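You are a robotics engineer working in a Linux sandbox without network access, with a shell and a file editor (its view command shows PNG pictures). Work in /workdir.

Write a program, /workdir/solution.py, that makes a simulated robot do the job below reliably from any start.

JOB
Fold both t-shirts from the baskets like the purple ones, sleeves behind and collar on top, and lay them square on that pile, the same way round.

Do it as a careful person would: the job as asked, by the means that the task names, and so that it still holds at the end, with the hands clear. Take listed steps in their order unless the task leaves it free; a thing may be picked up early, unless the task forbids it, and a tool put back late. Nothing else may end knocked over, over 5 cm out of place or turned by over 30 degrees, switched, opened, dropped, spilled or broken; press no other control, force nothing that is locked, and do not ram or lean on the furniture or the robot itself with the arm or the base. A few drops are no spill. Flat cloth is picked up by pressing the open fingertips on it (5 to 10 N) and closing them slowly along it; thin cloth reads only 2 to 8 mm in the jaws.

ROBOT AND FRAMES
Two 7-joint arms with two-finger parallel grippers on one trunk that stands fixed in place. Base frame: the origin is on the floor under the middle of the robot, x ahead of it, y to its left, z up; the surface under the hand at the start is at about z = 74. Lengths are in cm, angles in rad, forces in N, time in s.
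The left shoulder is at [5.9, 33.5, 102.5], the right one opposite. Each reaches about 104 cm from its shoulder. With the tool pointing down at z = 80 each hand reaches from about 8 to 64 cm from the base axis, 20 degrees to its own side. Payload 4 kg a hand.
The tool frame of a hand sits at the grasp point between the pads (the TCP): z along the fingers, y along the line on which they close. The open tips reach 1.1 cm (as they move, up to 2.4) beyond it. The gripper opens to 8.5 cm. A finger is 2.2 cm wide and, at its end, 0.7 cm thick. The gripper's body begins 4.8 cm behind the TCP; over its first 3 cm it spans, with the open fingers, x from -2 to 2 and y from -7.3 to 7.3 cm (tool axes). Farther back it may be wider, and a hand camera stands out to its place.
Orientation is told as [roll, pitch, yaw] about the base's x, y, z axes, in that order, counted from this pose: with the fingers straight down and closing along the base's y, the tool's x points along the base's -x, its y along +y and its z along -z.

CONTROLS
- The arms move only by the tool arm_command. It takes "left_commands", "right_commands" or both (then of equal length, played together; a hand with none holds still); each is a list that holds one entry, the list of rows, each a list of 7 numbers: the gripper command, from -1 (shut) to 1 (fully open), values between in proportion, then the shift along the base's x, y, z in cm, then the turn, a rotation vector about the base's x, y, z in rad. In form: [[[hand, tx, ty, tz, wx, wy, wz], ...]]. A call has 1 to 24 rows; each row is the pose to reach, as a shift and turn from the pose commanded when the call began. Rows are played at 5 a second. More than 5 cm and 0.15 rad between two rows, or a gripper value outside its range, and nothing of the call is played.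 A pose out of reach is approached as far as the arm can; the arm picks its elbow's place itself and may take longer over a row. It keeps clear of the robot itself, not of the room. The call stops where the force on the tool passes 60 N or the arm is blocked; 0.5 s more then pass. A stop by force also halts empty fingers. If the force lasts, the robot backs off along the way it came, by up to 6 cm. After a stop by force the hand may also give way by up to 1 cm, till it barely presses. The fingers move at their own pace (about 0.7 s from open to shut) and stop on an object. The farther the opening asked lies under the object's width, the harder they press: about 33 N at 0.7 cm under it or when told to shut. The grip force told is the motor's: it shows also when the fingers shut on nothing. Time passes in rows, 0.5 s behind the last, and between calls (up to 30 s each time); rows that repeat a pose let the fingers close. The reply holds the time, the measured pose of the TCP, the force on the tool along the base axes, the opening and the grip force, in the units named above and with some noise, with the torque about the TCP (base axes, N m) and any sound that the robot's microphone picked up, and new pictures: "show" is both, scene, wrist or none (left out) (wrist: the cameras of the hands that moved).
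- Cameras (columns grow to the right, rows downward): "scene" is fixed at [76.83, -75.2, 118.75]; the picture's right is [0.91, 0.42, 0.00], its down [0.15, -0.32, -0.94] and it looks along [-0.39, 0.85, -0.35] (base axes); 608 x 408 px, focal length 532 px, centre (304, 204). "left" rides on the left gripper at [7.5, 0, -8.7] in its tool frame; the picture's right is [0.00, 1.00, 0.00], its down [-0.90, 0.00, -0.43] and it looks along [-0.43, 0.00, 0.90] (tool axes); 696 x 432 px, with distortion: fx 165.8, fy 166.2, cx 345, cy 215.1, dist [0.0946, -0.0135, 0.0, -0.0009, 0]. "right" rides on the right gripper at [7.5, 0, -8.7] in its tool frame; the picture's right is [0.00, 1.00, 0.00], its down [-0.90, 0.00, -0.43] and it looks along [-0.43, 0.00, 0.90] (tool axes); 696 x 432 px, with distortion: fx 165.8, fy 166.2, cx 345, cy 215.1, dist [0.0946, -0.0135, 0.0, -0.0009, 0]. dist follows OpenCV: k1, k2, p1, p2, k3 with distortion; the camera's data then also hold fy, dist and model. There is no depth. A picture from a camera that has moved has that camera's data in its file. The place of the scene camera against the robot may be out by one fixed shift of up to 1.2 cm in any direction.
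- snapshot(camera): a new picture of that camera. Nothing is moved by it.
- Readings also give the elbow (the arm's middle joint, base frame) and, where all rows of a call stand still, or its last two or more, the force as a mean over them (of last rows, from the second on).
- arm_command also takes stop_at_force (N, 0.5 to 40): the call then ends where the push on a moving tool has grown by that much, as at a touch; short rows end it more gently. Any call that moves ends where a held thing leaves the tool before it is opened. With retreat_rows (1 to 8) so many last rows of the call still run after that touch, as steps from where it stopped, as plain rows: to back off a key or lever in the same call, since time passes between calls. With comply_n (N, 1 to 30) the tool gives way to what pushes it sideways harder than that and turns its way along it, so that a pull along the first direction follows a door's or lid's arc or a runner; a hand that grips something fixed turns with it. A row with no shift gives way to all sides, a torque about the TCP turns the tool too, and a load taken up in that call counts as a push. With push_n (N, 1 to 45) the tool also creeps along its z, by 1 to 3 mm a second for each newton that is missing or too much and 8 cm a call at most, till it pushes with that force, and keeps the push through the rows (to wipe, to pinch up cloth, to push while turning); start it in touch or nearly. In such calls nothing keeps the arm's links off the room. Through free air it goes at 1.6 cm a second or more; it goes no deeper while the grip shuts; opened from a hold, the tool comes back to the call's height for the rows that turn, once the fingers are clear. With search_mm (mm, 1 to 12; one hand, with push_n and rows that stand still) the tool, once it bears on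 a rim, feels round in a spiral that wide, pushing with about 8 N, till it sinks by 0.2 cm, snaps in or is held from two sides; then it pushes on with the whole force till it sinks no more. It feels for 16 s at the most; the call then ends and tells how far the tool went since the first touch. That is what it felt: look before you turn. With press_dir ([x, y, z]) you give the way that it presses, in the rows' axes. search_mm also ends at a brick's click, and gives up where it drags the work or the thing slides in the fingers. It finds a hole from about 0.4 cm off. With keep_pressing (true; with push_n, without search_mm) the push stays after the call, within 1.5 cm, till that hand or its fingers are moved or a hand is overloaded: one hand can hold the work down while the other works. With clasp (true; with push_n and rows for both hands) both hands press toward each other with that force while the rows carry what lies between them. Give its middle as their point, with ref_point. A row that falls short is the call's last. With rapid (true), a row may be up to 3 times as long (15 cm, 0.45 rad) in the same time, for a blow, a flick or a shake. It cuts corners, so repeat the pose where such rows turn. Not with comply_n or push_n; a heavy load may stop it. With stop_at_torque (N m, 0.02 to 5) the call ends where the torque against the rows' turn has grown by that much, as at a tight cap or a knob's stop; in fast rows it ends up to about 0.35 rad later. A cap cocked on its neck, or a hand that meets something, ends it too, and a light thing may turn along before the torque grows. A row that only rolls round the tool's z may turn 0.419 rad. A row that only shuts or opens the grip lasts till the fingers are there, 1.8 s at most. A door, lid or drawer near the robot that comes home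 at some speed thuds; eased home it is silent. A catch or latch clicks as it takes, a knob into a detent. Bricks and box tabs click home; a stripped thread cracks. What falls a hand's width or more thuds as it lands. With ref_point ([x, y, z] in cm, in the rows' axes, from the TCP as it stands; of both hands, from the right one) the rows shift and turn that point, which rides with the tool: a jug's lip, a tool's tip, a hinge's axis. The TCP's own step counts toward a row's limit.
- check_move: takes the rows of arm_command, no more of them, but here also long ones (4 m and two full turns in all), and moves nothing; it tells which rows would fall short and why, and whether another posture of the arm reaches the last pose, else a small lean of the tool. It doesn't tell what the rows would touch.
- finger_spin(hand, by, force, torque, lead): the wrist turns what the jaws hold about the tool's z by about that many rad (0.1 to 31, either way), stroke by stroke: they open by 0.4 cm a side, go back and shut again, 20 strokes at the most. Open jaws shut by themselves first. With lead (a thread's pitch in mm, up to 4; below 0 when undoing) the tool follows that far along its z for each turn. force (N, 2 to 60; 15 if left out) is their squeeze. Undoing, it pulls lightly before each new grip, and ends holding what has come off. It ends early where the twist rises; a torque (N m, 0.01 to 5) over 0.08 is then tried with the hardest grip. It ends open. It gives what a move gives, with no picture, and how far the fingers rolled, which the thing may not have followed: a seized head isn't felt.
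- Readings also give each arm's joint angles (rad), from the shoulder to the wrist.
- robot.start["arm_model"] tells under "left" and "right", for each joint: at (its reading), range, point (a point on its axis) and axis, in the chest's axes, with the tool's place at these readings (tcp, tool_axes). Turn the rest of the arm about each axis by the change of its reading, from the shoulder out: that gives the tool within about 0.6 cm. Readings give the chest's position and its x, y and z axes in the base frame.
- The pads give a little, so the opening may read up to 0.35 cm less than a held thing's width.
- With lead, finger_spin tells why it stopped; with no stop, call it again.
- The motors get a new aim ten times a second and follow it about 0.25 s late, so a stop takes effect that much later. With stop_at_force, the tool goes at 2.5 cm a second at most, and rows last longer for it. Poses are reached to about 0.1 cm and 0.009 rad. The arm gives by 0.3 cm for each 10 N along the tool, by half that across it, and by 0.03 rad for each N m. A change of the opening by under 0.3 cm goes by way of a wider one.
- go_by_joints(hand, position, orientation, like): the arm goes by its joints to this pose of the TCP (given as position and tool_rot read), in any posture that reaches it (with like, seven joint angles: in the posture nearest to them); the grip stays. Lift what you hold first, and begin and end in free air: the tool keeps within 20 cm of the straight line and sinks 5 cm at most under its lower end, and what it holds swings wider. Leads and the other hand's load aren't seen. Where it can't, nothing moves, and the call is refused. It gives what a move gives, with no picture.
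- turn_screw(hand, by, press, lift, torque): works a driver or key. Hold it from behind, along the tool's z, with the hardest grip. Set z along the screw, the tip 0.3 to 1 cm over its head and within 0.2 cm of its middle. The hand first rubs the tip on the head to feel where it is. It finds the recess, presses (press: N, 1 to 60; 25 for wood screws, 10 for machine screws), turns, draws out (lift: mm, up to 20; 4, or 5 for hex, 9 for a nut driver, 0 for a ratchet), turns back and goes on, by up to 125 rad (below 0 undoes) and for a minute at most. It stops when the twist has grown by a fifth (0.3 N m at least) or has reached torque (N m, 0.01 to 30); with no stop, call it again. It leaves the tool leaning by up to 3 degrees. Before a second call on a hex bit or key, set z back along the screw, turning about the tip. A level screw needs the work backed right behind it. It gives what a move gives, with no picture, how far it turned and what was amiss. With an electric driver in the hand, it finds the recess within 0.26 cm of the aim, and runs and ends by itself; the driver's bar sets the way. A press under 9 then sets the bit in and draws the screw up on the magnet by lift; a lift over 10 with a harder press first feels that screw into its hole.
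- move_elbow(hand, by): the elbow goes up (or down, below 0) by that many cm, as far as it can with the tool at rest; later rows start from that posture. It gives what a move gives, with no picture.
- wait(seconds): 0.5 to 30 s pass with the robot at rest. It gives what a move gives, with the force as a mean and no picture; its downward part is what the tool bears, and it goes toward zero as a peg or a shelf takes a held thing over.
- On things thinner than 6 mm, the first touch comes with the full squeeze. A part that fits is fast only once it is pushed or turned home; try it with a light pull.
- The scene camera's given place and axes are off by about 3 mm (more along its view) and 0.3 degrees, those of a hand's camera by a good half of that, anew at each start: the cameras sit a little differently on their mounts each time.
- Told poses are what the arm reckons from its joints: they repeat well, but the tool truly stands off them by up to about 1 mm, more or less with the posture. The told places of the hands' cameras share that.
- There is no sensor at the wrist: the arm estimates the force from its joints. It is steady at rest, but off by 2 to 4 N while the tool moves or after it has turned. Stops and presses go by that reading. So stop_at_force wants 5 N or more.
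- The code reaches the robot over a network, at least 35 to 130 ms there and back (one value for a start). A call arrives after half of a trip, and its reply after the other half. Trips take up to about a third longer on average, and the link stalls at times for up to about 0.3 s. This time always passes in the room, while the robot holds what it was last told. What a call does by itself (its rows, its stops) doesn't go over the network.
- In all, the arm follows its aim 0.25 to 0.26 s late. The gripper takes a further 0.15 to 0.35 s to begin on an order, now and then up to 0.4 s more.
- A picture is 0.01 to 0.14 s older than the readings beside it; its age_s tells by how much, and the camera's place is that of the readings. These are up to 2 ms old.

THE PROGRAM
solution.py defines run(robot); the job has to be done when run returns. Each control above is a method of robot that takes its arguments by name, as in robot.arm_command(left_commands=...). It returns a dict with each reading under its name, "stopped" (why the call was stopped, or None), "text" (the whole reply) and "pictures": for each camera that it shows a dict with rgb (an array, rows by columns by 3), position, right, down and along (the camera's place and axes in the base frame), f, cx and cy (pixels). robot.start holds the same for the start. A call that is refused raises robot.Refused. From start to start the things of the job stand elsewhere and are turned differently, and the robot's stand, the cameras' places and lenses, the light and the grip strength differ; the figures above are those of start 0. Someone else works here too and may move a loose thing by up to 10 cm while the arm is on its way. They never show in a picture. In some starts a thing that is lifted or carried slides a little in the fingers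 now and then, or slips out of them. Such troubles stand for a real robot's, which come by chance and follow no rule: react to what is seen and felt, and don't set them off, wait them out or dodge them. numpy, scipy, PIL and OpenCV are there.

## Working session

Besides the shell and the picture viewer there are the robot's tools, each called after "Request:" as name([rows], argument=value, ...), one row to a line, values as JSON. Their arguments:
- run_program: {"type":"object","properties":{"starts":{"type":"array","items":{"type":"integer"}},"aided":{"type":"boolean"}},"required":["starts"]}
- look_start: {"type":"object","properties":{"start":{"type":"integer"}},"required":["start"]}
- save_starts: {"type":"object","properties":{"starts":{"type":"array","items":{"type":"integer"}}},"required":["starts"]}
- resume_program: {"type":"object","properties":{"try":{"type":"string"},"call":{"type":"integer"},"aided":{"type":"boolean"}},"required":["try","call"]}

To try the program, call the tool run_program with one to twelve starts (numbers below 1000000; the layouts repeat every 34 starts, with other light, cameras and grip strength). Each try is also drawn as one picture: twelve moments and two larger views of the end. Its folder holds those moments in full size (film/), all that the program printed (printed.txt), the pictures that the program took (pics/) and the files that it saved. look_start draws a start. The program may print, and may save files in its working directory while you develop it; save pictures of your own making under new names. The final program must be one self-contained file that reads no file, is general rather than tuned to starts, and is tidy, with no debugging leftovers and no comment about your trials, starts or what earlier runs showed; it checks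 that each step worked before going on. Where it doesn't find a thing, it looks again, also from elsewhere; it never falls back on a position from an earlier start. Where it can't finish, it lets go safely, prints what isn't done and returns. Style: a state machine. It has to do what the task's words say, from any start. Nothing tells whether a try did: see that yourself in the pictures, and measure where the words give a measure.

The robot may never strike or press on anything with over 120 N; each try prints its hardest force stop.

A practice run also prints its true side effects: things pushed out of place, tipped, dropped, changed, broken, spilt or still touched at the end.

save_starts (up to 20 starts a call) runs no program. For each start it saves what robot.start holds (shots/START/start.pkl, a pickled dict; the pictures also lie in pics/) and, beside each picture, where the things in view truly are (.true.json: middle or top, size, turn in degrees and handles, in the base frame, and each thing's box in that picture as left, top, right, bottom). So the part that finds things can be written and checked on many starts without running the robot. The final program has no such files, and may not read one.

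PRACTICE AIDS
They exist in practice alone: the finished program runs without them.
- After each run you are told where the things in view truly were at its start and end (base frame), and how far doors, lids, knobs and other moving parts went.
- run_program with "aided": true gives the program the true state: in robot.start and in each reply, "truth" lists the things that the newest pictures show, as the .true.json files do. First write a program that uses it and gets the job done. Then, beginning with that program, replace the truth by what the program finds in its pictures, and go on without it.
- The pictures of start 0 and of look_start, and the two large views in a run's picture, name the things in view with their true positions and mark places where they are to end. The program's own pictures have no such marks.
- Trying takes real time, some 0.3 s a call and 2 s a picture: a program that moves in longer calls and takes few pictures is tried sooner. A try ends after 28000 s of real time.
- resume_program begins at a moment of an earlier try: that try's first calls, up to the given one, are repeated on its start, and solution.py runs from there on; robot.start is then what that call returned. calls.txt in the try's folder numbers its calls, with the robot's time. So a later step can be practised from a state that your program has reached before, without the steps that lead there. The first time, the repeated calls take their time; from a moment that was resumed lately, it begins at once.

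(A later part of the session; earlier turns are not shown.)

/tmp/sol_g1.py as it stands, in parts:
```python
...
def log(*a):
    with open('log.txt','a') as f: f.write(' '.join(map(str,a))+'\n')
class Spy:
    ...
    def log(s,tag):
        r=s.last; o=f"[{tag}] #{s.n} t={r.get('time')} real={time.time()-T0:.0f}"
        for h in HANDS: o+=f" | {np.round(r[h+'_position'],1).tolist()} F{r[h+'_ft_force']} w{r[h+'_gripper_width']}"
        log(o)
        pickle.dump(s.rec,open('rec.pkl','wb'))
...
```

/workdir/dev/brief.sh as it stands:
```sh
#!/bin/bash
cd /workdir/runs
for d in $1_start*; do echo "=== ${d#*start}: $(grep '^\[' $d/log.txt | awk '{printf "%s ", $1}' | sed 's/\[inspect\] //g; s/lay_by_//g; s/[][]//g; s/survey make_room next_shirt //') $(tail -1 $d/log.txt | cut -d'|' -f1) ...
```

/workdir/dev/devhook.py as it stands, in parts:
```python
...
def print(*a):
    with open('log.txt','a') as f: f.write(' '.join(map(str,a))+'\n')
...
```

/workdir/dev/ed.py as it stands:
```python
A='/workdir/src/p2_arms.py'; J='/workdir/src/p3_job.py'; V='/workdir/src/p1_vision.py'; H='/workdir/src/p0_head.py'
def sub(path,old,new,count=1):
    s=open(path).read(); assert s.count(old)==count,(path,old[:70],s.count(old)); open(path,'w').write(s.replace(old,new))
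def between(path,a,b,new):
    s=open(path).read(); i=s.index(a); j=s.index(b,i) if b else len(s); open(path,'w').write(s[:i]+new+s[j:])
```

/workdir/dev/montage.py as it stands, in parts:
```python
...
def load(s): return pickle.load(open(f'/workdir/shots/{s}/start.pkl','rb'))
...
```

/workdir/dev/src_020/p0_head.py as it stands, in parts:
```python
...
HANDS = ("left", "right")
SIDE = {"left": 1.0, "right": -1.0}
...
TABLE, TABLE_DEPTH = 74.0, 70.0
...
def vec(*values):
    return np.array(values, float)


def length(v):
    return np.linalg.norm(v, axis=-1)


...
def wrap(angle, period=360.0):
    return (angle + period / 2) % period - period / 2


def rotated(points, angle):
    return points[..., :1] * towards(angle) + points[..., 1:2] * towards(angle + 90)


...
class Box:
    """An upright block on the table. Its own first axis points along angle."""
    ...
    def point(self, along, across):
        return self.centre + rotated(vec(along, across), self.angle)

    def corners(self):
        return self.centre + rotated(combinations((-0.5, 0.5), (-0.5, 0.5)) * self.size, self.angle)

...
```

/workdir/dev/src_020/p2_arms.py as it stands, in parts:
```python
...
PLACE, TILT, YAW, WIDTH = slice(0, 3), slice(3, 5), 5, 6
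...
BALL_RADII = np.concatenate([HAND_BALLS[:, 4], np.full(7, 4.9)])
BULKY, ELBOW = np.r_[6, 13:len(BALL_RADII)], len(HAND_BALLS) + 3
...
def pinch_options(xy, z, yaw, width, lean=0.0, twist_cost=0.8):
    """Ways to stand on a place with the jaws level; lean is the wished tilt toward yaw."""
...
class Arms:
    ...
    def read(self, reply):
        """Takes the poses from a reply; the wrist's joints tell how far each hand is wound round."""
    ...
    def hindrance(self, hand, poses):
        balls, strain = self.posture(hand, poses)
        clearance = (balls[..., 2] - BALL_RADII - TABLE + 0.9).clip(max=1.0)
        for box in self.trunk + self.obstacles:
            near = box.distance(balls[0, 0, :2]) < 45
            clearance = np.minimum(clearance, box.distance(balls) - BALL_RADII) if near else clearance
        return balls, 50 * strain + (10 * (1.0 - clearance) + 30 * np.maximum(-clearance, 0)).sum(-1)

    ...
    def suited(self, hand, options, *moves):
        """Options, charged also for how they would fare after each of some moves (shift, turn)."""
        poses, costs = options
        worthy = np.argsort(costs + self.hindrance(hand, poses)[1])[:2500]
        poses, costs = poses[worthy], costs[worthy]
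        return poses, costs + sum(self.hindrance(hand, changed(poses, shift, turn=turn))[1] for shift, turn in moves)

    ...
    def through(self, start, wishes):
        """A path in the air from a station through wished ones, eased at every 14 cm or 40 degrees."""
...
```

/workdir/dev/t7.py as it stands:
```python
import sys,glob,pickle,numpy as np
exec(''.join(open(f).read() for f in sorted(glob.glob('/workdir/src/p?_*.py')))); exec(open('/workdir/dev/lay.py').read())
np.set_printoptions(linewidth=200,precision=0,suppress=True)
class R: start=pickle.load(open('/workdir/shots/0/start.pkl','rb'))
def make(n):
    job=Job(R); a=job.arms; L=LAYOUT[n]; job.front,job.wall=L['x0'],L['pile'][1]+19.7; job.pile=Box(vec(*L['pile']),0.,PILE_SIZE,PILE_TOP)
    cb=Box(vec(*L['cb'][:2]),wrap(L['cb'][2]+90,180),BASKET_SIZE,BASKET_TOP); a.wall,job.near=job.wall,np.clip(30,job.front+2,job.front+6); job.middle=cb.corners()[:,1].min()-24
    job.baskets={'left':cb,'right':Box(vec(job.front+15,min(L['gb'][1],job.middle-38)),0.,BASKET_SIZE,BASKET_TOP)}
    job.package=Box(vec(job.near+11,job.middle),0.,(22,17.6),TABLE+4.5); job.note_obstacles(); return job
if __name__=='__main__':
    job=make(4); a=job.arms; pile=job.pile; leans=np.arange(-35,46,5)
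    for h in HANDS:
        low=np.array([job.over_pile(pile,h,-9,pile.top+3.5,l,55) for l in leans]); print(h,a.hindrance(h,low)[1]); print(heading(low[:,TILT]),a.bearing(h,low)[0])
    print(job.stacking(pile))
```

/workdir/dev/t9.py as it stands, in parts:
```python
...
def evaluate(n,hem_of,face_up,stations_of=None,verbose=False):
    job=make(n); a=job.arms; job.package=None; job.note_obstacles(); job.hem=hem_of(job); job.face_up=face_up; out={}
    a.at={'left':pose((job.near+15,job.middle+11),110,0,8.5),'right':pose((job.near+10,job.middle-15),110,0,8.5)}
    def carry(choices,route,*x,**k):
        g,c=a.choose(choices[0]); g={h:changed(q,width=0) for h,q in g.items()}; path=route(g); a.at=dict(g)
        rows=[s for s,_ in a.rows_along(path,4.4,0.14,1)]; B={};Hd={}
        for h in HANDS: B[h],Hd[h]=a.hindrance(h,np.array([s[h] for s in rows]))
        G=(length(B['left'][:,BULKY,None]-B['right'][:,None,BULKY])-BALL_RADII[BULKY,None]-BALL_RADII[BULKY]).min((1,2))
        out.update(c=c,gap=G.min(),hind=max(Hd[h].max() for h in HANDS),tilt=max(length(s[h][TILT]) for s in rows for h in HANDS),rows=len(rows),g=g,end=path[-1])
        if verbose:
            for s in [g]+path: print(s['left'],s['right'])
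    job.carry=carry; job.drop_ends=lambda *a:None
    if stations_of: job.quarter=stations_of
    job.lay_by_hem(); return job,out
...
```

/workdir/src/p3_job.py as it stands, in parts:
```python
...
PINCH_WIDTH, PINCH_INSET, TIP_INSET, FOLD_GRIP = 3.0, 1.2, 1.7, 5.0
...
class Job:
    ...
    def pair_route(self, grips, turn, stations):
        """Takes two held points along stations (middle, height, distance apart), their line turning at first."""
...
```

```bash
cd /workdir/dev; cat > t10.py <<'E'
from t9 import *
job=make(30); a=job.arms
def gap(l,r):
    B={h:a.hindrance(h,np.array([q],float)) for h,q in zip(HANDS,(l,r))}
    G=(length(B['left'][0][0,BULKY,None]-B['right'][0][0,None,BULKY])-BALL_RADII[BULKY,None]-BALL_RADII[BULKY])
    i,j=np.unravel_index(G.argmin(),G.shape)
    return G.min(),BULKY[i],BULKY[j],B['left'][1],B['right'][1],B['left'][0][0,ELBOW],B['right'][0][0,ELBOW]
print(gap([65, 55, 109, 14, 51, -64, 0], [41, 44, 109, 43, 37, -14, 0]))
rec=pickle.load(open('/workdir/runs/020_start540/rec.pkl','rb'))
for n,k,kw,rep in rec:
    if n in (222,223,224,225,226,274):
        print(n,k,{x:np.round(rep[x],2).tolist() for x in ('left_position','right_position','left_elbow','right_elbow','left_joint angles','right_joint angles') if x in rep}); print(rep['text'][:300] if k=='check_move' else '')
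        if n==226:
            np.set_printoptions(precision=2); print(np.hstack([kw['left_commands'][0],kw['right_commands'][0]]))
E
python3 t10.py
```

```text
(np.float64(20.196731717544274), np.int64(6), np.int64(17), array([0.]), array([0.]), array([ 28.,  32., 138.]), array([ 13.,  -4., 132.]))
222 check_move {}
every row is in reach
223 arm_command {'left_position': [67.26, 54.13, 77.51], 'right_position': [67.46, 24.06, 77.68], 'left_elbow': [39.91, 47.9, 122.58], 'right_elbow': [37.5, -8.0, 115.0], 'left_joint angles': [-0.4, 1.08, -0.16, 0.97, 0.15, 1.1, 0.22], 'right_joint angles': [0.68, 1.27, -0.1, 0.62, -0.0, 0.79, 0.22]}

224 arm_command {'left_position': [67.29, 54.14, 76.78], 'right_position': [67.52, 24.12, 76.75], 'left_elbow': [40.11, 47.9, 122.2], 'right_elbow': [37.61, -7.91, 114.39], 'left_joint angles': [-0.4, 1.09, -0.16, 0.98, 0.15, 1.09, 0.22], 'right_joint angles': [0.68, 1.28, -0.11, 0.62, -0.0, 0.78, 0.22]}

225 arm_command {'left_position': [67.37, 54.14, 76.65], 'right_position': [67.44, 24.34, 76.73], 'left_elbow': [40.12, 47.9, 122.08], 'right_elbow': [37.51, -7.7, 114.4], 'left_joint angles': [-0.4, 1.09, -0.16, 0.98, 0.15, 1.09, 0.22], 'right_joint angles': [0.69, 1.28, -0.1, 0.62, -0.0, 0.76, 0.21]}

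226 arm_command {'left_position': [64.12, 53.42, 110.93], 'right_position': [39.08, 42.29, 110.49], 'left_elbow': [28.6, 40.0, 137.28], 'right_elbow': [5.49, -2.28, 131.3], 'left_joint angles': [-0.27, 0.61, -0.6, 1.31, 1.26, 1.45, 0.62], 'right_joint angles': [1.61, 0.81, 0.64, 0.99, 0.12, 0.6, -1.66]}

[[ -1.    -0.01   0.01   3.92   0.     0.     0.    -1.     0.03  -0.1    3.95   0.01  -0.01  -0.  ]
 [ -1.    -0.03   0.02   7.83   0.     0.     0.    -1.     0.05  -0.2    7.9    0.02  -0.02  -0.  ]
 [ -1.    -0.04   0.03  11.75   0.     0.     0.    -1.     0.08  -0.3   11.85   0.03  -0.03  -0.  ]
 [ -1.    -0.05   0.33  13.58   0.01  -0.01  -0.09  -1.    -2.28   0.95  13.62   0.05  -0.01  -0.08]
 [ -1.    -0.06   0.63  15.42   0.01  -0.02  -0.18  -1.    -4.65   2.21  15.4    0.07   0.    -0.17]
 [ -1.    -0.07   0.93  17.25   0.01  -0.03  -0.27  -1.    -7.01   3.46  17.17   0.08   0.02  -0.25]
 [ -1.    -0.08   1.24  19.08   0.01  -0.04  -0.36  -1.    -9.38   4.72  18.95   0.11   0.04  -0.33]
 [ -1.    -0.09   1.54  20.91   0.02  -0.06  -0.44  -1.   -11.74   5.98  20.72   0.13   0.05  -0.41]
 [ -1.    -0.1    1.84  22.74   0.02  -0.07  -0.53  -1.   -14.1    7.23  22.49   0.15   0.06  -0.49]
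 [ -1.    -0.11   2.14  24.58   0.03  -0.08  -0.62  -1.   -16.47   8.49  24.26   0.18   0.08  -0.57]
 [ -1.    -0.12   2.44  26.41   0.04  -0.09  -0.71  -1.   -18.83   9.74  26.03   0.21   0.09  -0.65]
 [ -1.    -0.13   2.74  28.24   0.05  -0.1   -0.8   -1.   -21.19  11.    27.8    0.23   0.1   -0.74]
 [ -1.    -0.66   2.31  29.31   0.15  -0.11  -0.85  -1.   -22.22  12.    28.81   0.33   0.13  -0.76]
 [ -1.    -1.18   1.88  30.36   0.26  -0.12  -0.9   -1.   -23.25  13.    29.81   0.43   0.15  -0.78]
 [ -1.    -1.7    1.45  31.39   0.36  -0.13  -0.95  -1.   -24.27  14.01  30.8    0.53   0.19  -0.8 ]
 [ -1.    -2.22   1.04  32.4    0.47  -0.12  -1.    -1.   -25.29  15.02  31.78   0.63   0.22  -0.82]
 [ -1.    -2.73   0.63  33.39   0.58  -0.12  -1.04  -1.   -26.31  16.05  32.74   0.72   0.26  -0.84]
 [ -1.    -2.83   0.26  33.78   0.67  -0.01  -1.05  -1.   -26.84  16.61  33.21   0.74   0.23  -0.86]
 [ -1.    -2.93  -0.09  34.14   0.77   0.09  -1.06  -1.   -27.36  17.17  33.67   0.76   0.19  -0.88]
 [ -1.    -3.02  -0.43  34.46   0.86   0.2   -1.07  -1.   -27.89  17.74  34.13   0.78   0.16  -0.9 ]
 [ -1.    -3.12  -0.73  34.76   0.95   0.31  -1.07  -1.   -28.41  18.3   34.59   0.8    0.13  -0.92]
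 [ -1.    -3.22  -1.01  35.03   1.04   0.42  -1.07  -1.   -28.93  18.87  35.04   0.82   0.1   -0.93]
 [ -1.    -3.32  -1.26  35.28   1.12   0.53  -1.07  -1.   -29.45  19.43  35.49   0.84   0.07  -0.95]
 [ -1.    -3.43  -1.47  35.52   1.21   0.65  -1.05  -1.   -29.96  20.    35.93   0.86   0.04  -0.97]]
274 arm_command {'left_position': [63.86, 53.15, 111.09], 'right_position': [39.28, 42.7, 110.39], 'left_elbow': [29.49, 42.69, 136.0], 'right_elbow': [4.51, -1.0, 129.8], 'left_joint angles': [-0.36, 0.66, -0.81, 1.34, 1.41, 1.57, 0.58], 'right_joint angles': [1.64, 0.85, 0.74, 0.94, 0.04, 0.65, -1.63]}
```

```bash
cd /workdir/dev; cat > /tmp/edB.py <<'E'
import sys; sys.path.insert(0,'/workdir/dev')
from ed import *
between(J,'        corners = {hand: hem.point(-PINCH_INSET','        self.face_up = crossing and way > 0','''        corners = {hand: hem.point(-PINCH_INSET, way * SIDE[hand] * (hem.size[1] / 2 - PINCH_INSET + 0.3)) for hand in HANDS}
        if crossing:
            turn, x, y = wrap(turn + 180) - 90, max(self.near + 22, 57), min(self.middle + 13, max(self.middle + 7, 42))
            stations = [(vec(x, y - 3), 118), (vec(x, y), 105), (vec(x, max(y - 29, self.middle - 18)), TABLE + 1.8)]
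        else:
            profile = ((4, 119), (-1, 117), (10, 106.5), (23, 93.5), (35, 82), (40, 77), (42.5, TABLE + 1.6))
            stations = [(vec(self.near + ahead, self.middle), z) for ahead, z in profile]

        def route(grips):
            apart = np.clip(length(grips["left"][:2] - grips["right"][:2]) + 0.8, 27.0, 29.0)
            return arms.through(grips, self.pair_route(grips, turn, [(*station, apart) for station in stations]))

        yaw, options = wrap(hem.angle + 90 * (way < 0), 180), {}
        for hand, corner in corners.items():
            last = stations[-1][0] + rotated(corner - hem.centre, turn)
            options[hand] = arms.suited(hand, pinch_options(corner, TABLE, yaw, PINCH_WIDTH, twist_cost=0.4), (last - corner, turn))
        self.hem_lays, self.face_up = self.hem_lays + 1, False
        self.carry([options], route)
''')
E
python3 /tmp/edB.py; cat > t11.py <<'E'
from t9 import *
nearh=lambda job:Box(vec(job.near+6,job.middle),180.,(0,30.5))
for n in (30,7,26,8,12,4,2,18):
    o=''
    for hem,fu in ((far,True),(nearh,False),(nearh,True),(side,True),(side,False),(far,False)):
        job,r=evaluate(n,hem,fu); o+=' | c%4.0f g%4.1f h%3.0f t%2.0f y%4.0f%4.0f'%(r['c'],r['gap'],r['hind'],r['tilt'],r['g']['left'][YAW],r['g']['right'][YAW])
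    print('%2d'%n,'%2.0f %3.0f'%(job.near,job.middle),o)
evaluate(30,far,True,verbose=True); print(); evaluate(30,nearh,False,verbose=True)
E
python3 t11.py
```

```text
30 25  39  | c  52 g 5.4 h  5 t48 y   0  50 | c  15 g 5.9 h  5 t50 y  90  90 | c  53 g10.6 h 48 t30 y -90  70 | c  90 g 5.8 h 48 t39 y   0  90 | c 157 g 2.6 h 49 t50 y -70 -10 | c  43 g 6.0 h 48 t33 y   0  10
 7 25  33  | c  32 g 4.2 h  6 t44 y   0  10 | c  35 g 6.2 h  4 t45 y  90  90 | c  54 g13.9 h 80 t21 y -90  70 | c  71 g 6.3 h 82 t27 y   0  90 | c  73 g 2.8 h 79 t23 y -90  90 | c  31 g 6.7 h 79 t23 y   0   0
26 36  24  | c  45 g 4.3 h  5 t40 y   0  10 | c  18 g 5.6 h  5 t40 y  90  90 | c  79 g22.0 h 30 t30 y  90  60 | c  97 g 9.9 h 30 t39 y   0  80 | c  80 g 4.4 h 29 t38 y -70 -80 | c  47 g16.3 h 29 t30 y   0   0
 8 46  26  | c 113 g 3.4 h  5 t61 y  20  40 | c  33 g 6.0 h  5 t50 y  90  90 | c 139 g15.5 h  4 t48 y-140  40 | c 468 g10.4 h 56 t64 y  60  80 | c 135 g 3.8 h  5 t45 y -50 -50 | c  88 g17.6 h  5 t47 y   0  10
12 31  12  | c  31 g 6.0 h  5 t29 y   0   0 | c  27 g 6.0 h  4 t26 y  90  90 | c  38 g16.3 h 62 t16 y  90  80 | c  33 g 6.2 h 62 t13 y   0   0 | c  32 g 5.7 h 62 t12 y -90 -90 | c  16 g15.5 h 62 t13 y   0   0
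 4 30  -4  | c  43 g 9.8 h  5 t37 y  20   0 | c  54 g 5.9 h  5 t30 y  60  90 | c  25 g14.0 h 48 t12 y -90 -90 | c  17 g 5.1 h 48 t12 y   0   0 | c  41 g 9.2 h 48 t23 y -80 -90 | c   9 g12.5 h 48 t12 y   0   0
 2 46  -6  | c  99 g 8.3 h  5 t55 y  30   0 | c  79 g 5.9 h  4 t48 y  50  90 | c 123 g21.5 h  4 t33 y -40  40 | c 146 g 4.6 h 10 t51 y  30  50 | c 108 g 7.8 h  5 t51 y -60 -90 | c  67 g13.1 h  5 t30 y   0   0
18 51  13  | c 120 g 5.6 h  5 t71 y  30  20 | c  64 g 5.6 h  5 t47 y  60  90 | c 152 g23.4 h  6 t45 y -30  30 | c 399 g 4.1 h 19 t64 y  50  70 | c 148 g 5.6 h  5 t56 y -60 -50 | c  92 g15.7 h  5 t45 y   0   0
[67. 53. 74.  0.  0.  0.  0.] [67. 25. 74. 15. 18. 50.  0.]
[67. 53. 86.  0.  0.  0.  0.] [67. 25. 86. 18. 21. 50.  0.]
[ 69.  52.  94.   4.   1. -22.   0.] [59. 28. 94. 24. 16. 28.  0.]
[ 72.  51. 102.   9.   2. -45.   0.] [ 52.  31. 102.  30.  12.   5.   0.]
[ 72.  47. 110.  21.  -3. -68.   0.] [ 47.  37. 110.  24.  29. -18.   0.]
[ 72.  43. 118.  34.  -9. -90.   0.] [ 42.  43. 118.  18.  45. -40.   0.]
[ 72.  46. 105.  24.   0. -90.   0.] [ 42.  46. 105.  18.  40. -40.   0.]
[ 72.  38.  95.  21.  -3. -90.   0.] [ 42.  38.  95.  17.  27. -40.   0.]
[ 72.  29.  86.  21.  -8. -90.   0.] [ 42.  29.  86.  13.   9. -40.   0.]
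[ 72.  21.  76.  16.  -9. -90.   0.] [ 42.  21.  76.  10.  -7. -40.   0.]

[32. 53. 74.  0.  0. 90.  0.] [32. 25. 74.  0.  0. 90.  0.]
[32. 53. 86.  0.  0. 90.  0.] [32. 25. 86.  0.  0. 90.  0.]
[43. 52. 94.  0.  0. 68.  0.] [33. 28. 94.  3.  5. 68.  0.]
[ 55.  51. 102.   0.   0.  45.   0.] [ 34.  31. 102.   6.  10.  45.   0.]
[ 63.  47. 110.  14.   0.  22.   0.] [ 38.  37. 110.   9.  29.  22.   0.]
[ 72.  43. 118.  27.   0.   0.   0.] [ 42.  43. 118.  13.  48.   0.   0.]
[ 72.  46. 105.  15.   0.   0.   0.] [ 42.  46. 105.  12.  43.   0.   0.]
[72. 38. 95. 12. -4.  0.  0.] [42. 38. 95.  8. 29.  0.  0.]
[72. 29. 86. 10. -9.  0.  0.] [42. 29. 86.  4. 14.  0.  0.]
[ 72.  21.  76.   8. -13.   0.   0.] [42. 21. 76.  0.  0.  0.  0.]
```

```bash
cd /workdir/runs; bash ../dev/brief.sh 020 100; grep -n "face_up" ../dev/src_017/p3_job.py ../dev/src_019/p3_job.py | cut -c1-220; for d in 020_start* 019_start*; do echo "== $d"; grep -A2 "^\[lay_by_hem\]" $d/log.txt | grep "grips" | sed "s/'left': //g; s/'right': //g; s/grips//" | cut -c1-200; done | head -90
```

```text
=== 510: one_end two_ends hem hem hem hem hem fold_sides fold_across check_package fetch_pile stack check_stack return_pile next_shirt one_end two_ends two_ends hem hem two_ends hem hem hem fold_sides fold_across check_package fetch_pile stack check_stack return_pile next_shirt tidy_up end  [end] #412 t=954.9 real=6900 
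=== 512: one_end two_ends hem fold_sides fold_across check_package fetch_pile stack check_stack return_pile next_shirt one_end two_ends two_ends hem two_ends hem fold_sides fold_across check_package fetch_pile stack check_stack return_pile next_shirt tidy_up end  [end] #305 t=683.9 real=5034 
=== 514: one_end two_ends two_ends two_ends hem fold_sides fold_across check_package fetch_pile stack check_stack return_pile next_shirt one_end two_ends hem fold_sides fold_across check_package fetch_pile stack check_stack return_pile next_shirt tidy_up end  [end] #231 t=533.2 real=4092 
=== 516: one_end two_ends hem fold_sides fold_across check_package fetch_pile stack check_stack return_pile next_shirt one_end two_ends hem fold_sides recover one_end two_ends two_ends two_ends two_ends hem hem hem fold_sides recover one_end two_ends two_ends hem recover hem recover hem recover hem recover hem recover hem recover one_end two_ends end  [end] #458 t=1078.2 real=7350 
TROUBLE fold_sides ('the fingers shut on nothing') [[88, 9, 81, 32, -8, -11, 4], [59, 3, 81, 15, 0, 
TROUBLE fold_sides ('a side did not fold where it should') [[60, 34, 109, 9, 0, 0, 8], [55, 9, 108, 
TROUBLE lay_by_hem ('the fingers shut on nothing') [[79, 36, 82, 21, 0, 0, 4], [80, 8, 82, 44, 8, 10
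TROUBLE lay_by_hem ('the fingers shut on nothing') [[80, 35, 82, 21, 0, -1, 4], [79, 8, 82, 44, 7, 9
TROUBLE lay_by_hem ('the fingers shut on nothing') [[80, 35, 82, 21, 0, -1, 4], [79, 9, 82, 44, 7, 8
TROUBLE lay_by_hem ('the fingers shut on nothing') [[80, 35, 82, 21, -1, -1, 4], [79, 9, 82, 44, 6, 
TROUBLE lay_by_hem ('the fingers shut on nothing') [[80, 35, 82, 21, 0, -1, 4], [80, 9, 82, 44, 7, 9
TROUBLE lay_by_hem ('the fingers shut on nothing') [[80, 35, 82, 21, -1, -2, 4], [80, 8, 82, 44, 7, 
LIMIT
=== 517: one_end two_ends hem fold_sides fold_across check_package fetch_pile stack check_stack return_pile next_shirt one_end two_ends hem fold_sides fold_across check_package fetch_pile stack check_stack return_pile next_shirt tidy_up end  [end] #293 t=671.2 real=4790 
=== 519: one_end two_ends hem fold_sides fold_across check_package fetch_pile recover check_package fetch_pile stack check_stack return_pile next_shirt one_end two_ends hem fold_sides recover fold_sides recover fold_sides recover fold_sides recover fold_sides fold_across check_package fetch_pile stack check_stack return_pile next_shirt tidy_up end  [end] #255 t=596.4 real=4183 
TROUBLE fetch_pile ('the left elbow would meet the wall') [[85, 36, 75, 15, -9, -75, 0], [59, -5, 10
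TROUBLE fold_sides ('the fingers shut on nothing') [[54, 16, 85, 0, 0, -2, 4], [83, 10, 82, 31, 11, 
TROUBLE fold_sides ('the fingers shut on nothing') [[54, 17, 85, 0, 0, -1, 4], [83, 10, 82, 31, 11, 
TROUBLE fold_sides ('the fingers shut on nothing') [[54, 16, 85, 0, 0, -1, 4], [83, 10, 82, 31, 11, 
TROUBLE fold_sides ('stopped in row 16 (left hand): the force on the tool passed its limit at 60 N (
=== 522: one_end two_ends hem fold_sides fold_across check_package fetch_pile stack check_stack return_pile next_shirt one_end two_ends hem fold_sides fold_across check_package fetch_pile stack check_stack return_pile next_shirt tidy_up end  [end] #237 t=546.6 real=4102 
=== 526: one_end two_ends hem fold_sides fold_across check_package fetch_pile stack check_stack return_pile next_shirt one_end two_ends hem fold_sides fold_across check_package fetch_pile stack check_stack return_pile next_shirt tidy_up end  [end] #314 t=695.8 real=4914 
=== 528: one_end two_ends hem fold_sides fold_across check_package fetch_pile stack check_stack return_pile next_shirt one_end two_ends two_ends hem two_ends hem fold_sides fold_across check_package fetch_pile stack check_stack return_pile next_shirt tidy_up end  [end] #421 t=930.5 real=6524 
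=== 533: one_end two_ends two_ends two_ends hem fold_sides fold_across check_package fetch_pile stack check_stack return_pile next_shirt one_end two_ends hem fold_sides fold_across check_package fetch_pile stack check_stack return_pile next_shirt tidy_up end  [end] #225 t=519.1 real=4246 
=== 537: one_end two_ends hem recover two_ends two_ends one_end two_ends two_ends two_ends one_end two_ends hem fold_sides fold_across check_package fetch_pile stack check_stack return_pile next_shirt one_end two_ends hem fold_sides fold_across check_package fetch_pile stack check_stack return_pile next_shirt tidy_up end  [end] #354 t=797.8 real=5676 
TROUBLE lay_by_hem ('the fingers shut on nothing') [[72, 9, 82, 26, 7, 15, 4], [80, -19, 82, 23, 6, 
=== 540: one_end two_ends hem fold_sides fold_across check_package fetch_pile stack check_stack return_pile next_shirt one_end two_ends two_ends two_ends hem hem recover two_ends two_ends hem hem recover two_ends two_ends hem hem hem hem hem hem two_ends two_ends two_ends end  [end] #406 t=1037.3 real=7317 
TROUBLE lay_by_hem ('stopped in row 23 (left hand): the arm was blocked (arm near the other arm)' [[
TROUBLE lay_by_hem ('a hand fell short of its pose') [[64, 55, 110, 15, 52, -66, 0], [41, 44, 109, 4
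LIMIT
../dev/src_017/p3_job.py:21:        self.ends, self.face_up = [], False
../dev/src_017/p3_job.py:242:            self.face_up |= self.shirt.shows_print() and self.shirt.span(self.hem)[0] < 7 - SHIRT_LENGTH
../dev/src_017/p3_job.py:245:            if self.body and not self.face_up and abs(self.body.angle) < 9 and length(self.body.centre - wished) < 5:
../dev/src_017/p3_job.py:249:        self.hem_lays, self.face_up = 0, False
../dev/src_017/p3_job.py:336:        turn = wrap(180 * self.face_up - hem.angle)
../dev/src_017/p3_job.py:338:        way = -1 if self.face_up != crossing else 1
../dev/src_017/p3_job.py:350:        self.hem_lays, self.face_up = self.hem_lays + 1, False
../dev/src_017/p3_job.py:352:        self.face_up = crossing and way > 0
../dev/src_019/p3_job.py:21:        self.ends, self.face_up = [], False
../dev/src_019/p3_job.py:242:            self.face_up |= self.shirt.shows_print() and self.shirt.span(self.hem)[0] < 7 - SHIRT_LENGTH
../dev/src_019/p3_job.py:245:            if self.body and not self.face_up and abs(self.body.angle) < 9 and length(self.body.centre - wished) < 5:
../dev/src_019/p3_job.py:249:        self.hem_lays, self.face_up = 0, False
../dev/src_019/p3_job.py:336:        turn = wrap(180 * self.face_up - hem.angle)
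../dev/src_019/p3_job.py:338:        way = -1 if self.face_up != crossing else 1
../dev/src_019/p3_job.py:350:        self.hem_lays, self.face_up = self.hem_lays + 1, False
../dev/src_019/p3_job.py:352:        self.face_up = crossing and way > 0
== 020_start510
    {[64, 31, 74, 12, 1, 6, 3], [67, 3, 74, 27, 3, 6, 3]} end {[84, 30, 76, 12, 0, 0, 0], [84, 1, 76, 27, 0, 0, 0]}
    {[84, 29, 74, 21, 0, 0, 3], [84, 1, 74, 27, 0, 0, 3]} end {[84, 30, 76, 21, 0, 0, 0], [84, 1, 76, 27, 0, 0, 0]}
    {[84, 28, 74, 21, 0, 0, 3], [84, 0, 74, 27, 0, 0, 3]} end {[84, 29, 76, 21, 0, 0, 0], [84, 1, 76, 27, 0, 0, 0]}
    {[84, 28, 74, 21, 0, 0, 3], [84, 1, 75, 30, 0, 0, 3]} end {[84, 29, 76, 21, 0, 0, 0], [84, 1, 76, 30, 0, 0, 0]}
    {[85, 27, 74, 21, 0, 0, 3], [85, 1, 75, 30, 0, 0, 3]} end {[84, 29, 76, 21, 0, 0, 0], [84, 2, 76, 30, 0, 0, 0]}
    {[76, 6, 74, 5, -20, -75, 3], [47, -2, 74, 7, -26, -75, 3]} end {[84, 30, 76, 21, 0, 0, 0], [84, 1, 76, 27, 0, 0, 0]}
    {[84, 29, 74, 21, 0, -1, 3], [84, 1, 74, 27, 0, -1, 3]} end {[84, 30, 76, 21, 0, 0, 0], [84, 1, 76, 27, 0, 0, 0]}
    {[75, 31, 74, 12, 1, 3, 3], [77, 1, 74, 27, 1, 3, 3]} end {[84, 30, 76, 12, 0, 0, 0], [84, 1, 76, 27, 0, 0, 0]}
    {[85, 29, 74, 20, 7, 19, 3], [84, 2, 75, 30, -1, -1, 3]} end {[78, 1, 76, 15, -24, -70, 0], [49, 1, 76, 16, -21, -90, 0]}
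    {[50, 1, 74, 0, 12, 92, 3], [78, 2, 75, 5, 36, 82, 3]} end {[84, 29, 76, 12, 0, 0, 0], [84, 1, 76, 35, -6, -10, 0]}
== 020_start512
    {[71, 9, 75, 30, 5, 10, 3], [76, -19, 74, 24, 4, 10, 3]} end {[88, 8, 76, 30, 0, 0, 0], [88, -20, 76, 24, 0, 0, 0]}
    {[79, -14, 75, 40, -21, -28, 3], [51, -25, 74, 0, 0, -68, 3]} end {[82, -20, 76, 29, -34, -50, 0], [54, -20, 76, 0, 0, -90, 0]}
    {[79, 3, 75, 30, -5, -10, 3], [74, -25, 74, 24, -4, -10, 3]} end {[88, 9, 76, 30, 0, 0, 0], [88, -20, 76, 24, 0, 0, 0]}
== 020_start514
    {[62, 13, 74, 0, 0, 1, 3], [63, -17, 74, 0, 0, 1, 3]} end {[72, 11, 76, 0, 0, 0, 0], [72, -18, 76, 0, 0, 0, 0]}
    {[60, 14, 74, 0, 0, 9, 3], [65, -15, 74, 0, 0, 9, 3]} end {[72, 11, 76, 0, 0, 0, 0], [72, -18, 76, 0, 0, 0, 0]}
== 020_start516
    {[73, 38, 74, 21, 4, 12, 3], [78, 11, 75, 42, 17, 22, 3]} end {[89, 38, 76, 21, 0, 0, 0], [89, 9, 76, 44, 8, 10, 0]}
    {[71, 37, 74, 20, 5, 13, 3], [77, 10, 75, 42, 17, 23, 3]} end {[89, 38, 76, 21, 0, 0, 0], [89, 9, 76, 44, 8, 10, 0]}
    {[77, 40, 74, 21, 2, 5, 3], [80, 10, 75, 43, 12, 15, 3]} end {[89, 38, 76, 21, 0, 0, 0], [89, 9, 76, 44, 8, 10, 0]}
    {[89, 39, 75, 31, 11, 19, 3], [88, 10, 75, 33, 26, 39, 3]} end {[83, 9, 76, 23, -34, -70, 0], [54, 9, 76, 27, -32, -50, 0]}
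    {[55, 9, 74, 0, 21, 91, 3], [84, 9, 75, 16, 61, 81, 3]} end {[89, 38, 76, 21, 0, 0, 0], [89, 9, 76, 63, -8, -10, 0]}
    {[80, 36, 74, 21, 0, 0, 3], [80, 8, 75, 44, 8, 10, 3]} end {[89, 38, 76, 21, 0, 0, 0], [89, 9, 76, 44, 8, 10, 0]}
    {[80, 35, 74, 21, 0, -1, 3], [79, 8, 75, 44, 7, 9, 3]} end {[89, 37, 76, 21, 0, 0, 0], [89, 9, 76, 44, 8, 10, 0]}
    {[80, 35, 74, 21, -1, -2, 3], [79, 9, 75, 45, 7, 8, 3]} end {[89, 37, 76, 21, 0, 0, 0], [89, 10, 76, 44, 8, 10, 0]}
    {[80, 35, 74, 21, -1, -2, 3], [79, 9, 75, 45, 7, 8, 3]} end {[89, 37, 76, 21, 0, 0, 0], [89, 10, 76, 44, 8, 10, 0]}
    {[80, 35, 74, 21, 0, -1, 3], [80, 9, 75, 44, 7, 9, 3]} end {[89, 37, 76, 21, 0, 0, 0], [89, 10, 76, 44, 8, 10, 0]}
    {[80, 35, 74, 21, -1, -1, 3], [80, 8, 75, 45, 7, 9, 3]} end {[89, 37, 76, 21, 0, 0, 0], [89, 9, 76, 44, 8, 10, 0]}
== 020_start517
    {[50, 47, 74, 0, 0, 3, 3], [51, 19, 74, 24, 1, 3, 3]} end {[68, 47, 76, 0, 0, 0, 0], [68, 18, 76, 24, 0, 0, 0]}
    {[54, 50, 74, 0, 0, 12, 3], [60, 23, 74, 24, 5, 12, 3]} end {[68, 47, 76, 0, 0, 0, 0], [68, 18, 76, 24, 0, 0, 0]}
== 020_start519
    {[64, 12, 74, 18, 3, 10, 3], [69, -15, 74, 15, 3, 10, 3]} end {[84, 10, 76, 18, 0, 0, 0], [84, -19, 76, 15, 0, 0, 0]}
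    {[67, 10, 74, 18, 2, 6, 3], [70, -17, 74, 15, 2, 6, 3]} end {[84, 10, 76, 18, 0, 0, 0], [84, -18, 76, 15, 0, 0, 0]}
== 020_start522
    {[57, 32, 74, 0, 0, 16, 3], [65, 4, 74, 6, 2, 16, 3]} end {[74, 27, 76, 0, 0, 0, 0], [74, -2, 76, 6, 0, 0, 0]}
    {[58, 31, 74, 0, 0, 12, 3], [64, 3, 74, 6, 1, 12, 3]} end {[74, 27, 76, 0, 0, 0, 0], [74, -2, 76, 6, 0, 0, 0]}
== 020_start526
    {[63, 38, 74, 3, 1, 16, 3], [71, 10, 74, 23, 7, 16, 3]} end {[78, 35, 76, 3, 0, 0, 0], [78, 6, 76, 24, 0, 0, 0]}
    {[61, 37, 74, 3, 1, 11, 3], [66, 9, 74, 24, 4, 11, 3]} end {[78, 35, 76, 3, 0, 0, 0], [78, 6, 76, 24, 0, 0, 0]}
== 020_start528
    {[77, 29, 75, 33, 4, 8, 3], [81, 1, 75, 45, 6, 8, 3]} end {[94, 27, 76, 33, 0, 0, 0], [94, -2, 76, 45, 0, 0, 0]}
    {[86, 26, 75, 33, 1, 2, 3], [87, -2, 75, 45, 1, 2, 3]} end {[94, 27, 76, 33, 0, 0, 0], [94, -2, 76, 45, 0, 0, 0]}
== 020_start533
    {[63, 11, 74, 0, 0, -5, 3], [60, -18, 74, 0, 0, -5, 3]} end {[72, 13, 76, 0, 0, 0, 0], [72, -16, 76, 0, 0, 0, 0]}
    {[56, 15, 74, 0, 0, 8, 3], [60, -13, 74, 0, 0, 8, 3]} end {[72, 13, 76, 0, 0, 0, 0], [72, -16, 76, 0, 0, 0, 0]}
== 020_start537
    {[72, 9, 74, 26, 7, 15, 3], [80, -19, 74, 23, 6, 15, 3]} end {[88, 9, 76, 27, 0, 0, 0], [88, -20, 76, 24, 0, 0, 0]}
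    {[78, 13, 74, 27, 4, 8, 3], [82, -16, 74, 24, 3, 8, 3]} end {[88, 9, 76, 27, 0, 0, 0], [88, -20, 76, 24, 0, 0, 0]}
    {[74, 12, 74, 26, 5, 11, 3], [80, -16, 74, 24, 5, 11, 3]} end {[88, 9, 76, 27, 0, 0, 0], [88, -20, 76, 24, 0, 0, 0]}
== 020_start540
    {[53, 59, 74, 0, 0, 14, 3], [60, 31, 75, 27, 12, 24, 3]} end {[68, 54, 76, 0, 0, 0, 0], [68, 25, 76, 30, 5, 10, 0]}
    {[58, 54, 74, 0, 0, -2, 3], [57, 24, 75, 30, 4, 8, 3]} end {[68, 54, 76, 0, 0, 0, 0], [68, 25, 76, 30, 5, 10, 0]}
    {[67, 54, 74, 0, 0, 2, 3], [68, 25, 74, 17, 21, 52, 3]} end {[62, 25, 76, 10, -6, -90, 0], [32, 25, 76, 7, 6, -40, 0]}
    {[57, 50, 74, 0, 0, -7, 3], [53, 21, 75, 30, 2, 3, 3]} end {[68, 54, 76, 0, 0, 0, 0], [68, 25, 76, 30, 5, 10, 0]}
    {[68, 53, 74, 0, 0, 0, 3], [68, 25, 74, 17, 21, 50, 3]} end {[61, 25, 76, 6, -6, -90, 0], [33, 25, 76, 7, 6, -40, 0]}
    {[55, 49, 74, 0, 0, -7, 3], [52, 22, 75, 30, 2, 3, 3]} end {[68, 54, 76, 0, 0, 0, 0], [68, 25, 76, 30, 5, 10, 0]}
    {[38, 52, 74, 0, 0, 7, 3], [41, 25, 74, 0, 0, 17, 3]} end {[61, 25, 76, 6, -2, -90, 0], [33, 25, 76, 0, 0, -80, 0]}
    {[60, 25, 74, 18, -16, -41, 3], [31, 26, 74, 25, -10, -21, 3]} end {[68, 54, 76, 15, 18, 50, 0], [68, 25, 76, 9, 25, 70, 0]}
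== 019_start480
```

```bash
cd /workdir/runs/020_start522; ls; ls pics | head -8; ls pics | wc -l; cat pics/$(ls pics | grep json | sed -n 8p) | head -c 700; echo; grep -n "pile [0-9]\|^\[" log.txt | cut -c1-200 | sed -n 18,70p; cd ../../dev; cat v17.py | head -30; cat v12.py | head -20; grep -l find_pile *.py
```

```text
b_01.pkl
b_02.pkl
b_03.pkl
b_04.pkl
b_05.pkl
b_06.pkl
b_07.pkl
b_08.pkl
b_09.pkl
b_10.pkl
b_11.pkl
b_12.pkl
b_13.pkl
b_14.pkl
b_15.pkl
b_16.pkl
calls.txt
film
film.png
log.txt
o_01_next_shirt.png
o_02_lay_by_one_end.png
o_03_lay_by_two_ends.png
o_04_lay_by_hem.png
o_05_fold_sides.png
o_06_fold_sides.png
o_07_check_package.png
o_08_check_stack.png
o_09_next_shirt.png
o_10_lay_by_one_end.png
o_11_lay_by_two_ends.png
o_12_lay_by_hem.png
o_13_fold_sides.png
o_14_fold_sides.png
o_15_check_package.png
o_16_check_stack.png
pics
printed.txt
rec.pkl
s_14_scene.pkl
s_14_scene.png
s_24_scene.pkl
s_24_scene.png
solution.py
000_left.json
000_left.png
000_right.json
000_right.png
000_scene.json
000_scene.png
005_left.json
005_left.png
142
{"position": [45.26, 55.77, 115.13], "right": [-0.0072, -0.9962, 0.0863], "down": [-0.9375, 0.0368, 0.3461], "along": [-0.3479, -0.0784, -0.9343], "f": 165.8, "cx": 345.0, "cy": 215.1, "fy": 166.2, "dist": [0.0946, -0.0135, 0.0, -0.0009, 0], "model": "radial", "age_s": 0.021}
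31:[stack] #93 t=200.8 real=1928 | [47.2, 54.7, 106.0] F[0.6, -0.7, -1.6] w8.53 | [47.3, 15.1, 105.8] F[-0.6, -0.7, 1.3] w8.53
33:[check_stack] #100 t=224.9 real=2101 | [61.1, 43.0, 89.4] F[1.8, -0.4, 0.1] w3.49 | [61.3, 33.7, 89.2] F[0.0, -1.7, -0.6] w3.49
36:[return_pile] #106 t=242.4 real=2124 | [66.6, 50.7, 106.9] F[-0.5, -0.9, -1.9] w8.53 | [58.2, 18.5, 106.4] F[0.1, -0.7, 0.0] w8.53
37:   pile 109 True top 81.2 exp [75.1 39.7] 2.0 est [75.2 40.1] 1.5 true [([76.3, 39.9], 1.0), ([75.0, 39.3], 4.0)]
38:   pile 114 True top 81.2 exp [74.3 47.2] 0.3 est [74.9 46.8] -4.7 true [([75.7, 46.6], -1.0), ([74.7, 46.5], 2.0)]
39:   pile 118 True top 81.2 exp [74.9 46.8] -4.7 est [74.8 47.1] -1.2 true [([75.7, 46.6], -1.0), ([74.7, 46.5], 2.0)]
40:[next_shirt] #118 t=262.6 real=2214 | [47.9, 54.5, 106.0] F[-2.6, 2.0, 0.5] w8.48 | [47.9, 21.7, 106.0] F[-0.1, -0.1, 0.0] w8.53
42:[lay_by_one_end] #120 t=266.8 real=2220 | [43.9, 54.3, 108.4] F[-2.7, 1.9, -0.7] w8.48 | [40.8, -21.9, 106.1] F[1.8, 2.5, 0.7] w8.53
44:[inspect] #130 t=293.1 real=2448 | [44.0, 54.3, 108.4] F[-1.0, 1.2, 0.2] w8.48 | [36.2, 25.3, 85.9] F[-0.4, 1.9, 2.1] w3.49
46:[lay_by_two_ends] #134 t=300.9 real=2461 | [46.9, 23.3, 111.7] F[-3.0, 1.9, -1.2] w8.48 | [44.2, 1.3, 111.3] F[0.1, -0.5, 0.4] w8.27
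48:[inspect] #142 t=324.9 real=2651 | [36.2, 32.7, 89.9] F[2.3, -1.9, 0.1] w3.49 | [36.2, -8.3, 90.0] F[0.7, -0.3, -0.7] w3.56
50:[lay_by_hem] #145 t=328.0 real=2658 | [46.9, 23.2, 111.6] F[1.3, -2.5, -0.3] w8.53 | [44.2, 1.3, 111.1] F[0.5, -2.8, -1.0] w8.53
52:[inspect] #152 t=351.3 real=2894 | [73.8, 26.9, 85.5] F[0.4, -1.2, -0.4] w3.51 | [73.4, -2.4, 85.3] F[1.5, -1.4, -0.9] w3.51
54:[fold_sides] #155 t=355.2 real=2901 | [46.8, 23.2, 111.6] F[0.8, -1.6, 1.0] w8.53 | [44.3, 1.2, 111.3] F[0.4, -0.5, -0.3] w8.48
59:[fold_across] #173 t=398.2 real=3167 | [46.8, 23.2, 111.7] F[1.0, -2.6, -0.4] w8.53 | [44.2, 1.2, 111.3] F[0.9, -1.7, -0.5] w8.53
61:[check_package] #179 t=416.8 real=3330 | [38.9, 20.3, 86.5] F[2.0, -2.0, -0.2] w3.51 | [37.3, 8.6, 86.2] F[0.2, -2.4, -2.3] w3.49
63:[fetch_pile] #183 t=435.4 real=3356 | [43.8, 25.6, 104.1] F[0.5, -2.5, -0.5] w8.53 | [38.5, 3.5, 103.1] F[0.0, -1.2, -0.4] w8.48
64:   pile 186 True top 81.2 exp [74.8 47.1] -1.2 est [74.9 47.2] -1.2 true [([75.7, 46.6], -1.0), ([74.7, 46.5], 2.0)]
65:   pile 191 True top 81.2 exp [74.5 39.3] -0.2 est [74.5 40. ] -0.2 true [([75.7, 39.6], 0.0), ([74.6, 39.3], 3.0)]
66:   pile 194 True top 81.2 exp [74.4 36.7] -0.0 est [74.4 38.1] -0.0 true [([75.8, 37.5], 0.0), ([74.6, 37.2], 4.0)]
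67:   pile 198 True top 81.2 exp [74.4 38.1] -0.0 est [74.8 38. ] 1.5 true [([75.8, 37.5], 0.0), ([74.6, 37.2], 4.0)]
68:[stack] #198 t=459.5 real=3533 | [47.2, 54.7, 106.0] F[-0.3, -1.8, 0.7] w8.53 | [47.3, 13.1, 105.9] F[1.5, -1.1, 1.4] w8.48
70:[check_stack] #205 t=483.6 real=3852 | [60.6, 41.6, 92.4] F[1.0, -2.7, 2.6] w3.49 | [60.9, 31.9, 92.0] F[1.7, -0.4, 0.2] w3.56
73:[return_pile] #211 t=499.9 real=3873 | [66.2, 49.1, 110.0] F[-0.3, -0.7, 1.2] w8.53 | [57.8, 16.7, 109.4] F[1.1, -0.7, 1.3] w8.48
74:   pile 214 True top 84.2 exp [74.8 38. ] 1.5 est [74.9 37.9] 1.5 true [([75.8, 37.5], 0.0), ([74.6, 37.2], 4.0)]
75:   pile 219 True top 84.2 exp [74.5 45.9] 0.3 est [74.3 45.6] -0.7 true [([75.5, 45.6], 1.0), ([74.2, 45.1], 4.0)]
76:   pile 222 True top 84.2 exp [74.3 50. ] -0.1 est [74.2 49.5] -1.1 true [([75.4, 49.7], 2.0), ([74.1, 49.2], 5.0)]
77:   pile 227 True top 84.2 exp [74.2 49.5] -1.1 est [74.5 50.1] 1.9 true [([75.4, 49.7], 2.0), ([74.1, 49.2], 5.0)]
78:[next_shirt] #227 t=528.2 real=4076 | [47.1, 54.5, 106.1] F[-0.1, -0.5, -2.4] w8.53 | [47.2, 24.6, 106.0] F[0.7, 1.3, -0.3] w8.53
79:[tidy_up] #227 t=528.2 real=4076 | [47.1, 54.5, 106.1] F[-0.1, -0.5, -2.4] w8.53 | [47.2, 24.6, 106.0] F[0.7, 1.3, -0.3] w8.53
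80:[end] #237 t=546.6 real=4102 | [44.0, 54.2, 108.4] F[0.7, 1.2, -1.4] w8.53 | [44.0, -45.1, 108.4] F[-1.3, 0.9, 1.2] w8.53
from lib import *
def blob(f):
    o,cell,shape,out,t,body=pickle.load(open(f,'rb'))
    v=TopView.__new__(TopView); v.cell=cell; v.origin=o; v.points=o+np.stack(np.meshgrid(np.arange(shape[0])*cell,np.arange(shape[1])*cell,indexing='ij'),-1)
    return Blob(v,np.rint((out-o)/cell).astype(np.int32)[:,None,::-1]),t,body and Box(*body)
if __name__=='__main__':
  np.set_printoptions(linewidth=200,precision=1,suppress=True)
  for pre in sys.argv[1:]:
   for d in sorted(glob.glob(f'/workdir/runs/{pre}_start*')):
    fs=sorted(glob.glob(d+'/o_*.png'))
    for i,f in enumerate(fs):
        k=f.split('/o_')[1][:2]
        if 'fold_sides' in f and 'fold_sides' in fs[i-1]:
            b,t,body=blob(d+f'/b_{k}.pkl'); e=b.extents(body,0,np.array([-.42,-.33,-.2,0,.2,.44])*body.size[0]); print(d[-3:],k,'L%.1f'%body.size[0],'+',e[1],'-',-e[0],end='')
            if i+1==len(fs) or 'across' not in fs[i+1] and 'package' not in fs[i+1]: print()
        if 'fold_across' in f or 'check_package' in f:
            b,t,body=blob(d+f'/b_{k}.pkl'); r=b.rectangle(body.angle); print(' pkg',np.array(r.size),'over %.1f'%b.overhang(r),'top',t.get('top_z'))
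from lib import *
def loads(f):
    p=pickle.load(open(f[:-4]+'.pkl','rb')); p['rgb']=cv2.imread(f)[:,:,::-1].copy(); return p
if __name__=='__main__':
  ims=[]
  for f in sorted(glob.glob(f'/workdir/runs/{sys.argv[1]}_start*/s_?5_left.png')):
    p=loads(f); im=cv2.imread(f)[0:300,195:495]; im=cv2.resize(im,(450,450),interpolation=cv2.INTER_CUBIC); label(im,f.split('start')[1][:9]); ims.append(im)
  sheet(ims,4)
e9.py
ed1.py
v1.py
v16.py
```

```bash
cd /workdir/dev; cat lib.py; cat > v31.py <<'E'
from lib import *
import re,json
def pic(f):
    p=json.load(open(f[:-4]+'.json')); p['rgb']=cv2.imread(f)[:,:,::-1].copy(); return p
cases=[]
for d in sorted(glob.glob('/workdir/runs/020_start*')+glob.glob('/workdir/runs/019_start*')):
    L=open(d+'/log.txt').read().split('\n')
    for i,l in enumerate(L):
        if l.startswith('   pile') and L[i+1].startswith('[stack]'):
            n=int(l.split()[1]); top=float(l.split()[4]); tr=eval(l[l.index('true')+5:])
            fl,fr=d+'/pics/%03d_left.png'%(n-1),d+'/pics/%03d_right.png'%n
            if os.path.exists(fl) and os.path.exists(fr): cases.append((d[-12:],top,[pic(fl),pic(fr)],tr))
            else: print('missing',fl)
pickle.dump(cases,open('/tmp/pilecases.pkl','wb')); print(len(cases))
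E
python3 v31.py
```

```text
import glob,pickle,time,sys,os
sys.path.insert(0,'/workdir/dev')
exec(''.join(open(f).read() for f in sorted(glob.glob('/workdir/src/p?_*.py'))))
from cam import loadpic
exec(open('/workdir/dev/lay.py').read())
def img(view,S=None,layer=None):
    out=np.zeros(view.rgb.shape[1:],np.float32)
    for k in range(len(view.rgb))[::-1] if layer is None else [layer]: out[view.seen[k]]=view.rgb[k][view.seen[k]]
    return np.ascontiguousarray(out.clip(0,255).astype(np.uint8)[::-1,::-1,::-1])
def px(view,p):
    c=(np.asarray(p)[...,:2]-view.origin)/view.cell; H,W=view.points.shape[:2]
    return np.rint(np.stack([W-1-c[...,1],H-1-c[...,0]],-1)).astype(np.int32)
def dot(im,view,p,col,r=3): cv2.circle(im,tuple(int(v) for v in px(view,p)),r,col,-1)
def poly(im,view,P,col,closed=True): cv2.polylines(im,[px(view,P)],closed,col,1)
def sheet(ims,cols,S=None,out='/workdir/view/a.jpg'):
    if S: ims=[cv2.resize(i,(S,S),interpolation=cv2.INTER_AREA) for i in ims]
    while len(ims)%cols: ims.append(np.zeros_like(ims[0]))
    cv2.imwrite(out,np.vstack([np.hstack(ims[i:i+cols]) for i in range(0,len(ims),cols)]),[cv2.IMWRITE_JPEG_QUALITY,90])
def label(im,t,y=12): cv2.putText(im,str(t),(2,y),0,0.42,(0,0,255),1)
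def call_pics(d):
    """call number -> picture file, for the snapshots of a run."""
    rec=pickle.load(open(d+'/rec.pkl','rb')); fs=[f for f in sorted(glob.glob(d+'/pics/*.png')) if not os.path.basename(f).startswith('000')]
    return dict(zip([r[0] for r in rec if r[1]=='snapshot'],fs))
def states(d):
    return [(l[1:l.index(']')],int(l.split('#')[1].split()[0])) for l in open(d+'/log.txt') if l.startswith('[')]
missing /workdir/runs/020_start510/pics/150_left.png
missing /workdir/runs/020_start510/pics/352_left.png
missing /workdir/runs/020_start512/pics/102_left.png
missing /workdir/runs/020_start514/pics/103_left.png
missing /workdir/runs/020_start514/pics/196_left.png
missing /workdir/runs/020_start516/pics/111_left.png
missing /workdir/runs/020_start517/pics/101_left.png
missing /workdir/runs/020_start517/pics/232_left.png
missing /workdir/runs/020_start519/pics/097_left.png
missing /workdir/runs/020_start522/pics/092_left.png
missing /workdir/runs/020_start522/pics/197_left.png
missing /workdir/runs/020_start526/pics/246_left.png
missing /workdir/runs/020_start528/pics/112_left.png
missing /workdir/runs/020_start528/pics/331_left.png
missing /workdir/runs/020_start533/pics/102_left.png
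missing /workdir/runs/020_start533/pics/196_left.png
missing /workdir/runs/020_start537/pics/175_left.png
missing /workdir/runs/020_start537/pics/296_left.png
4
```

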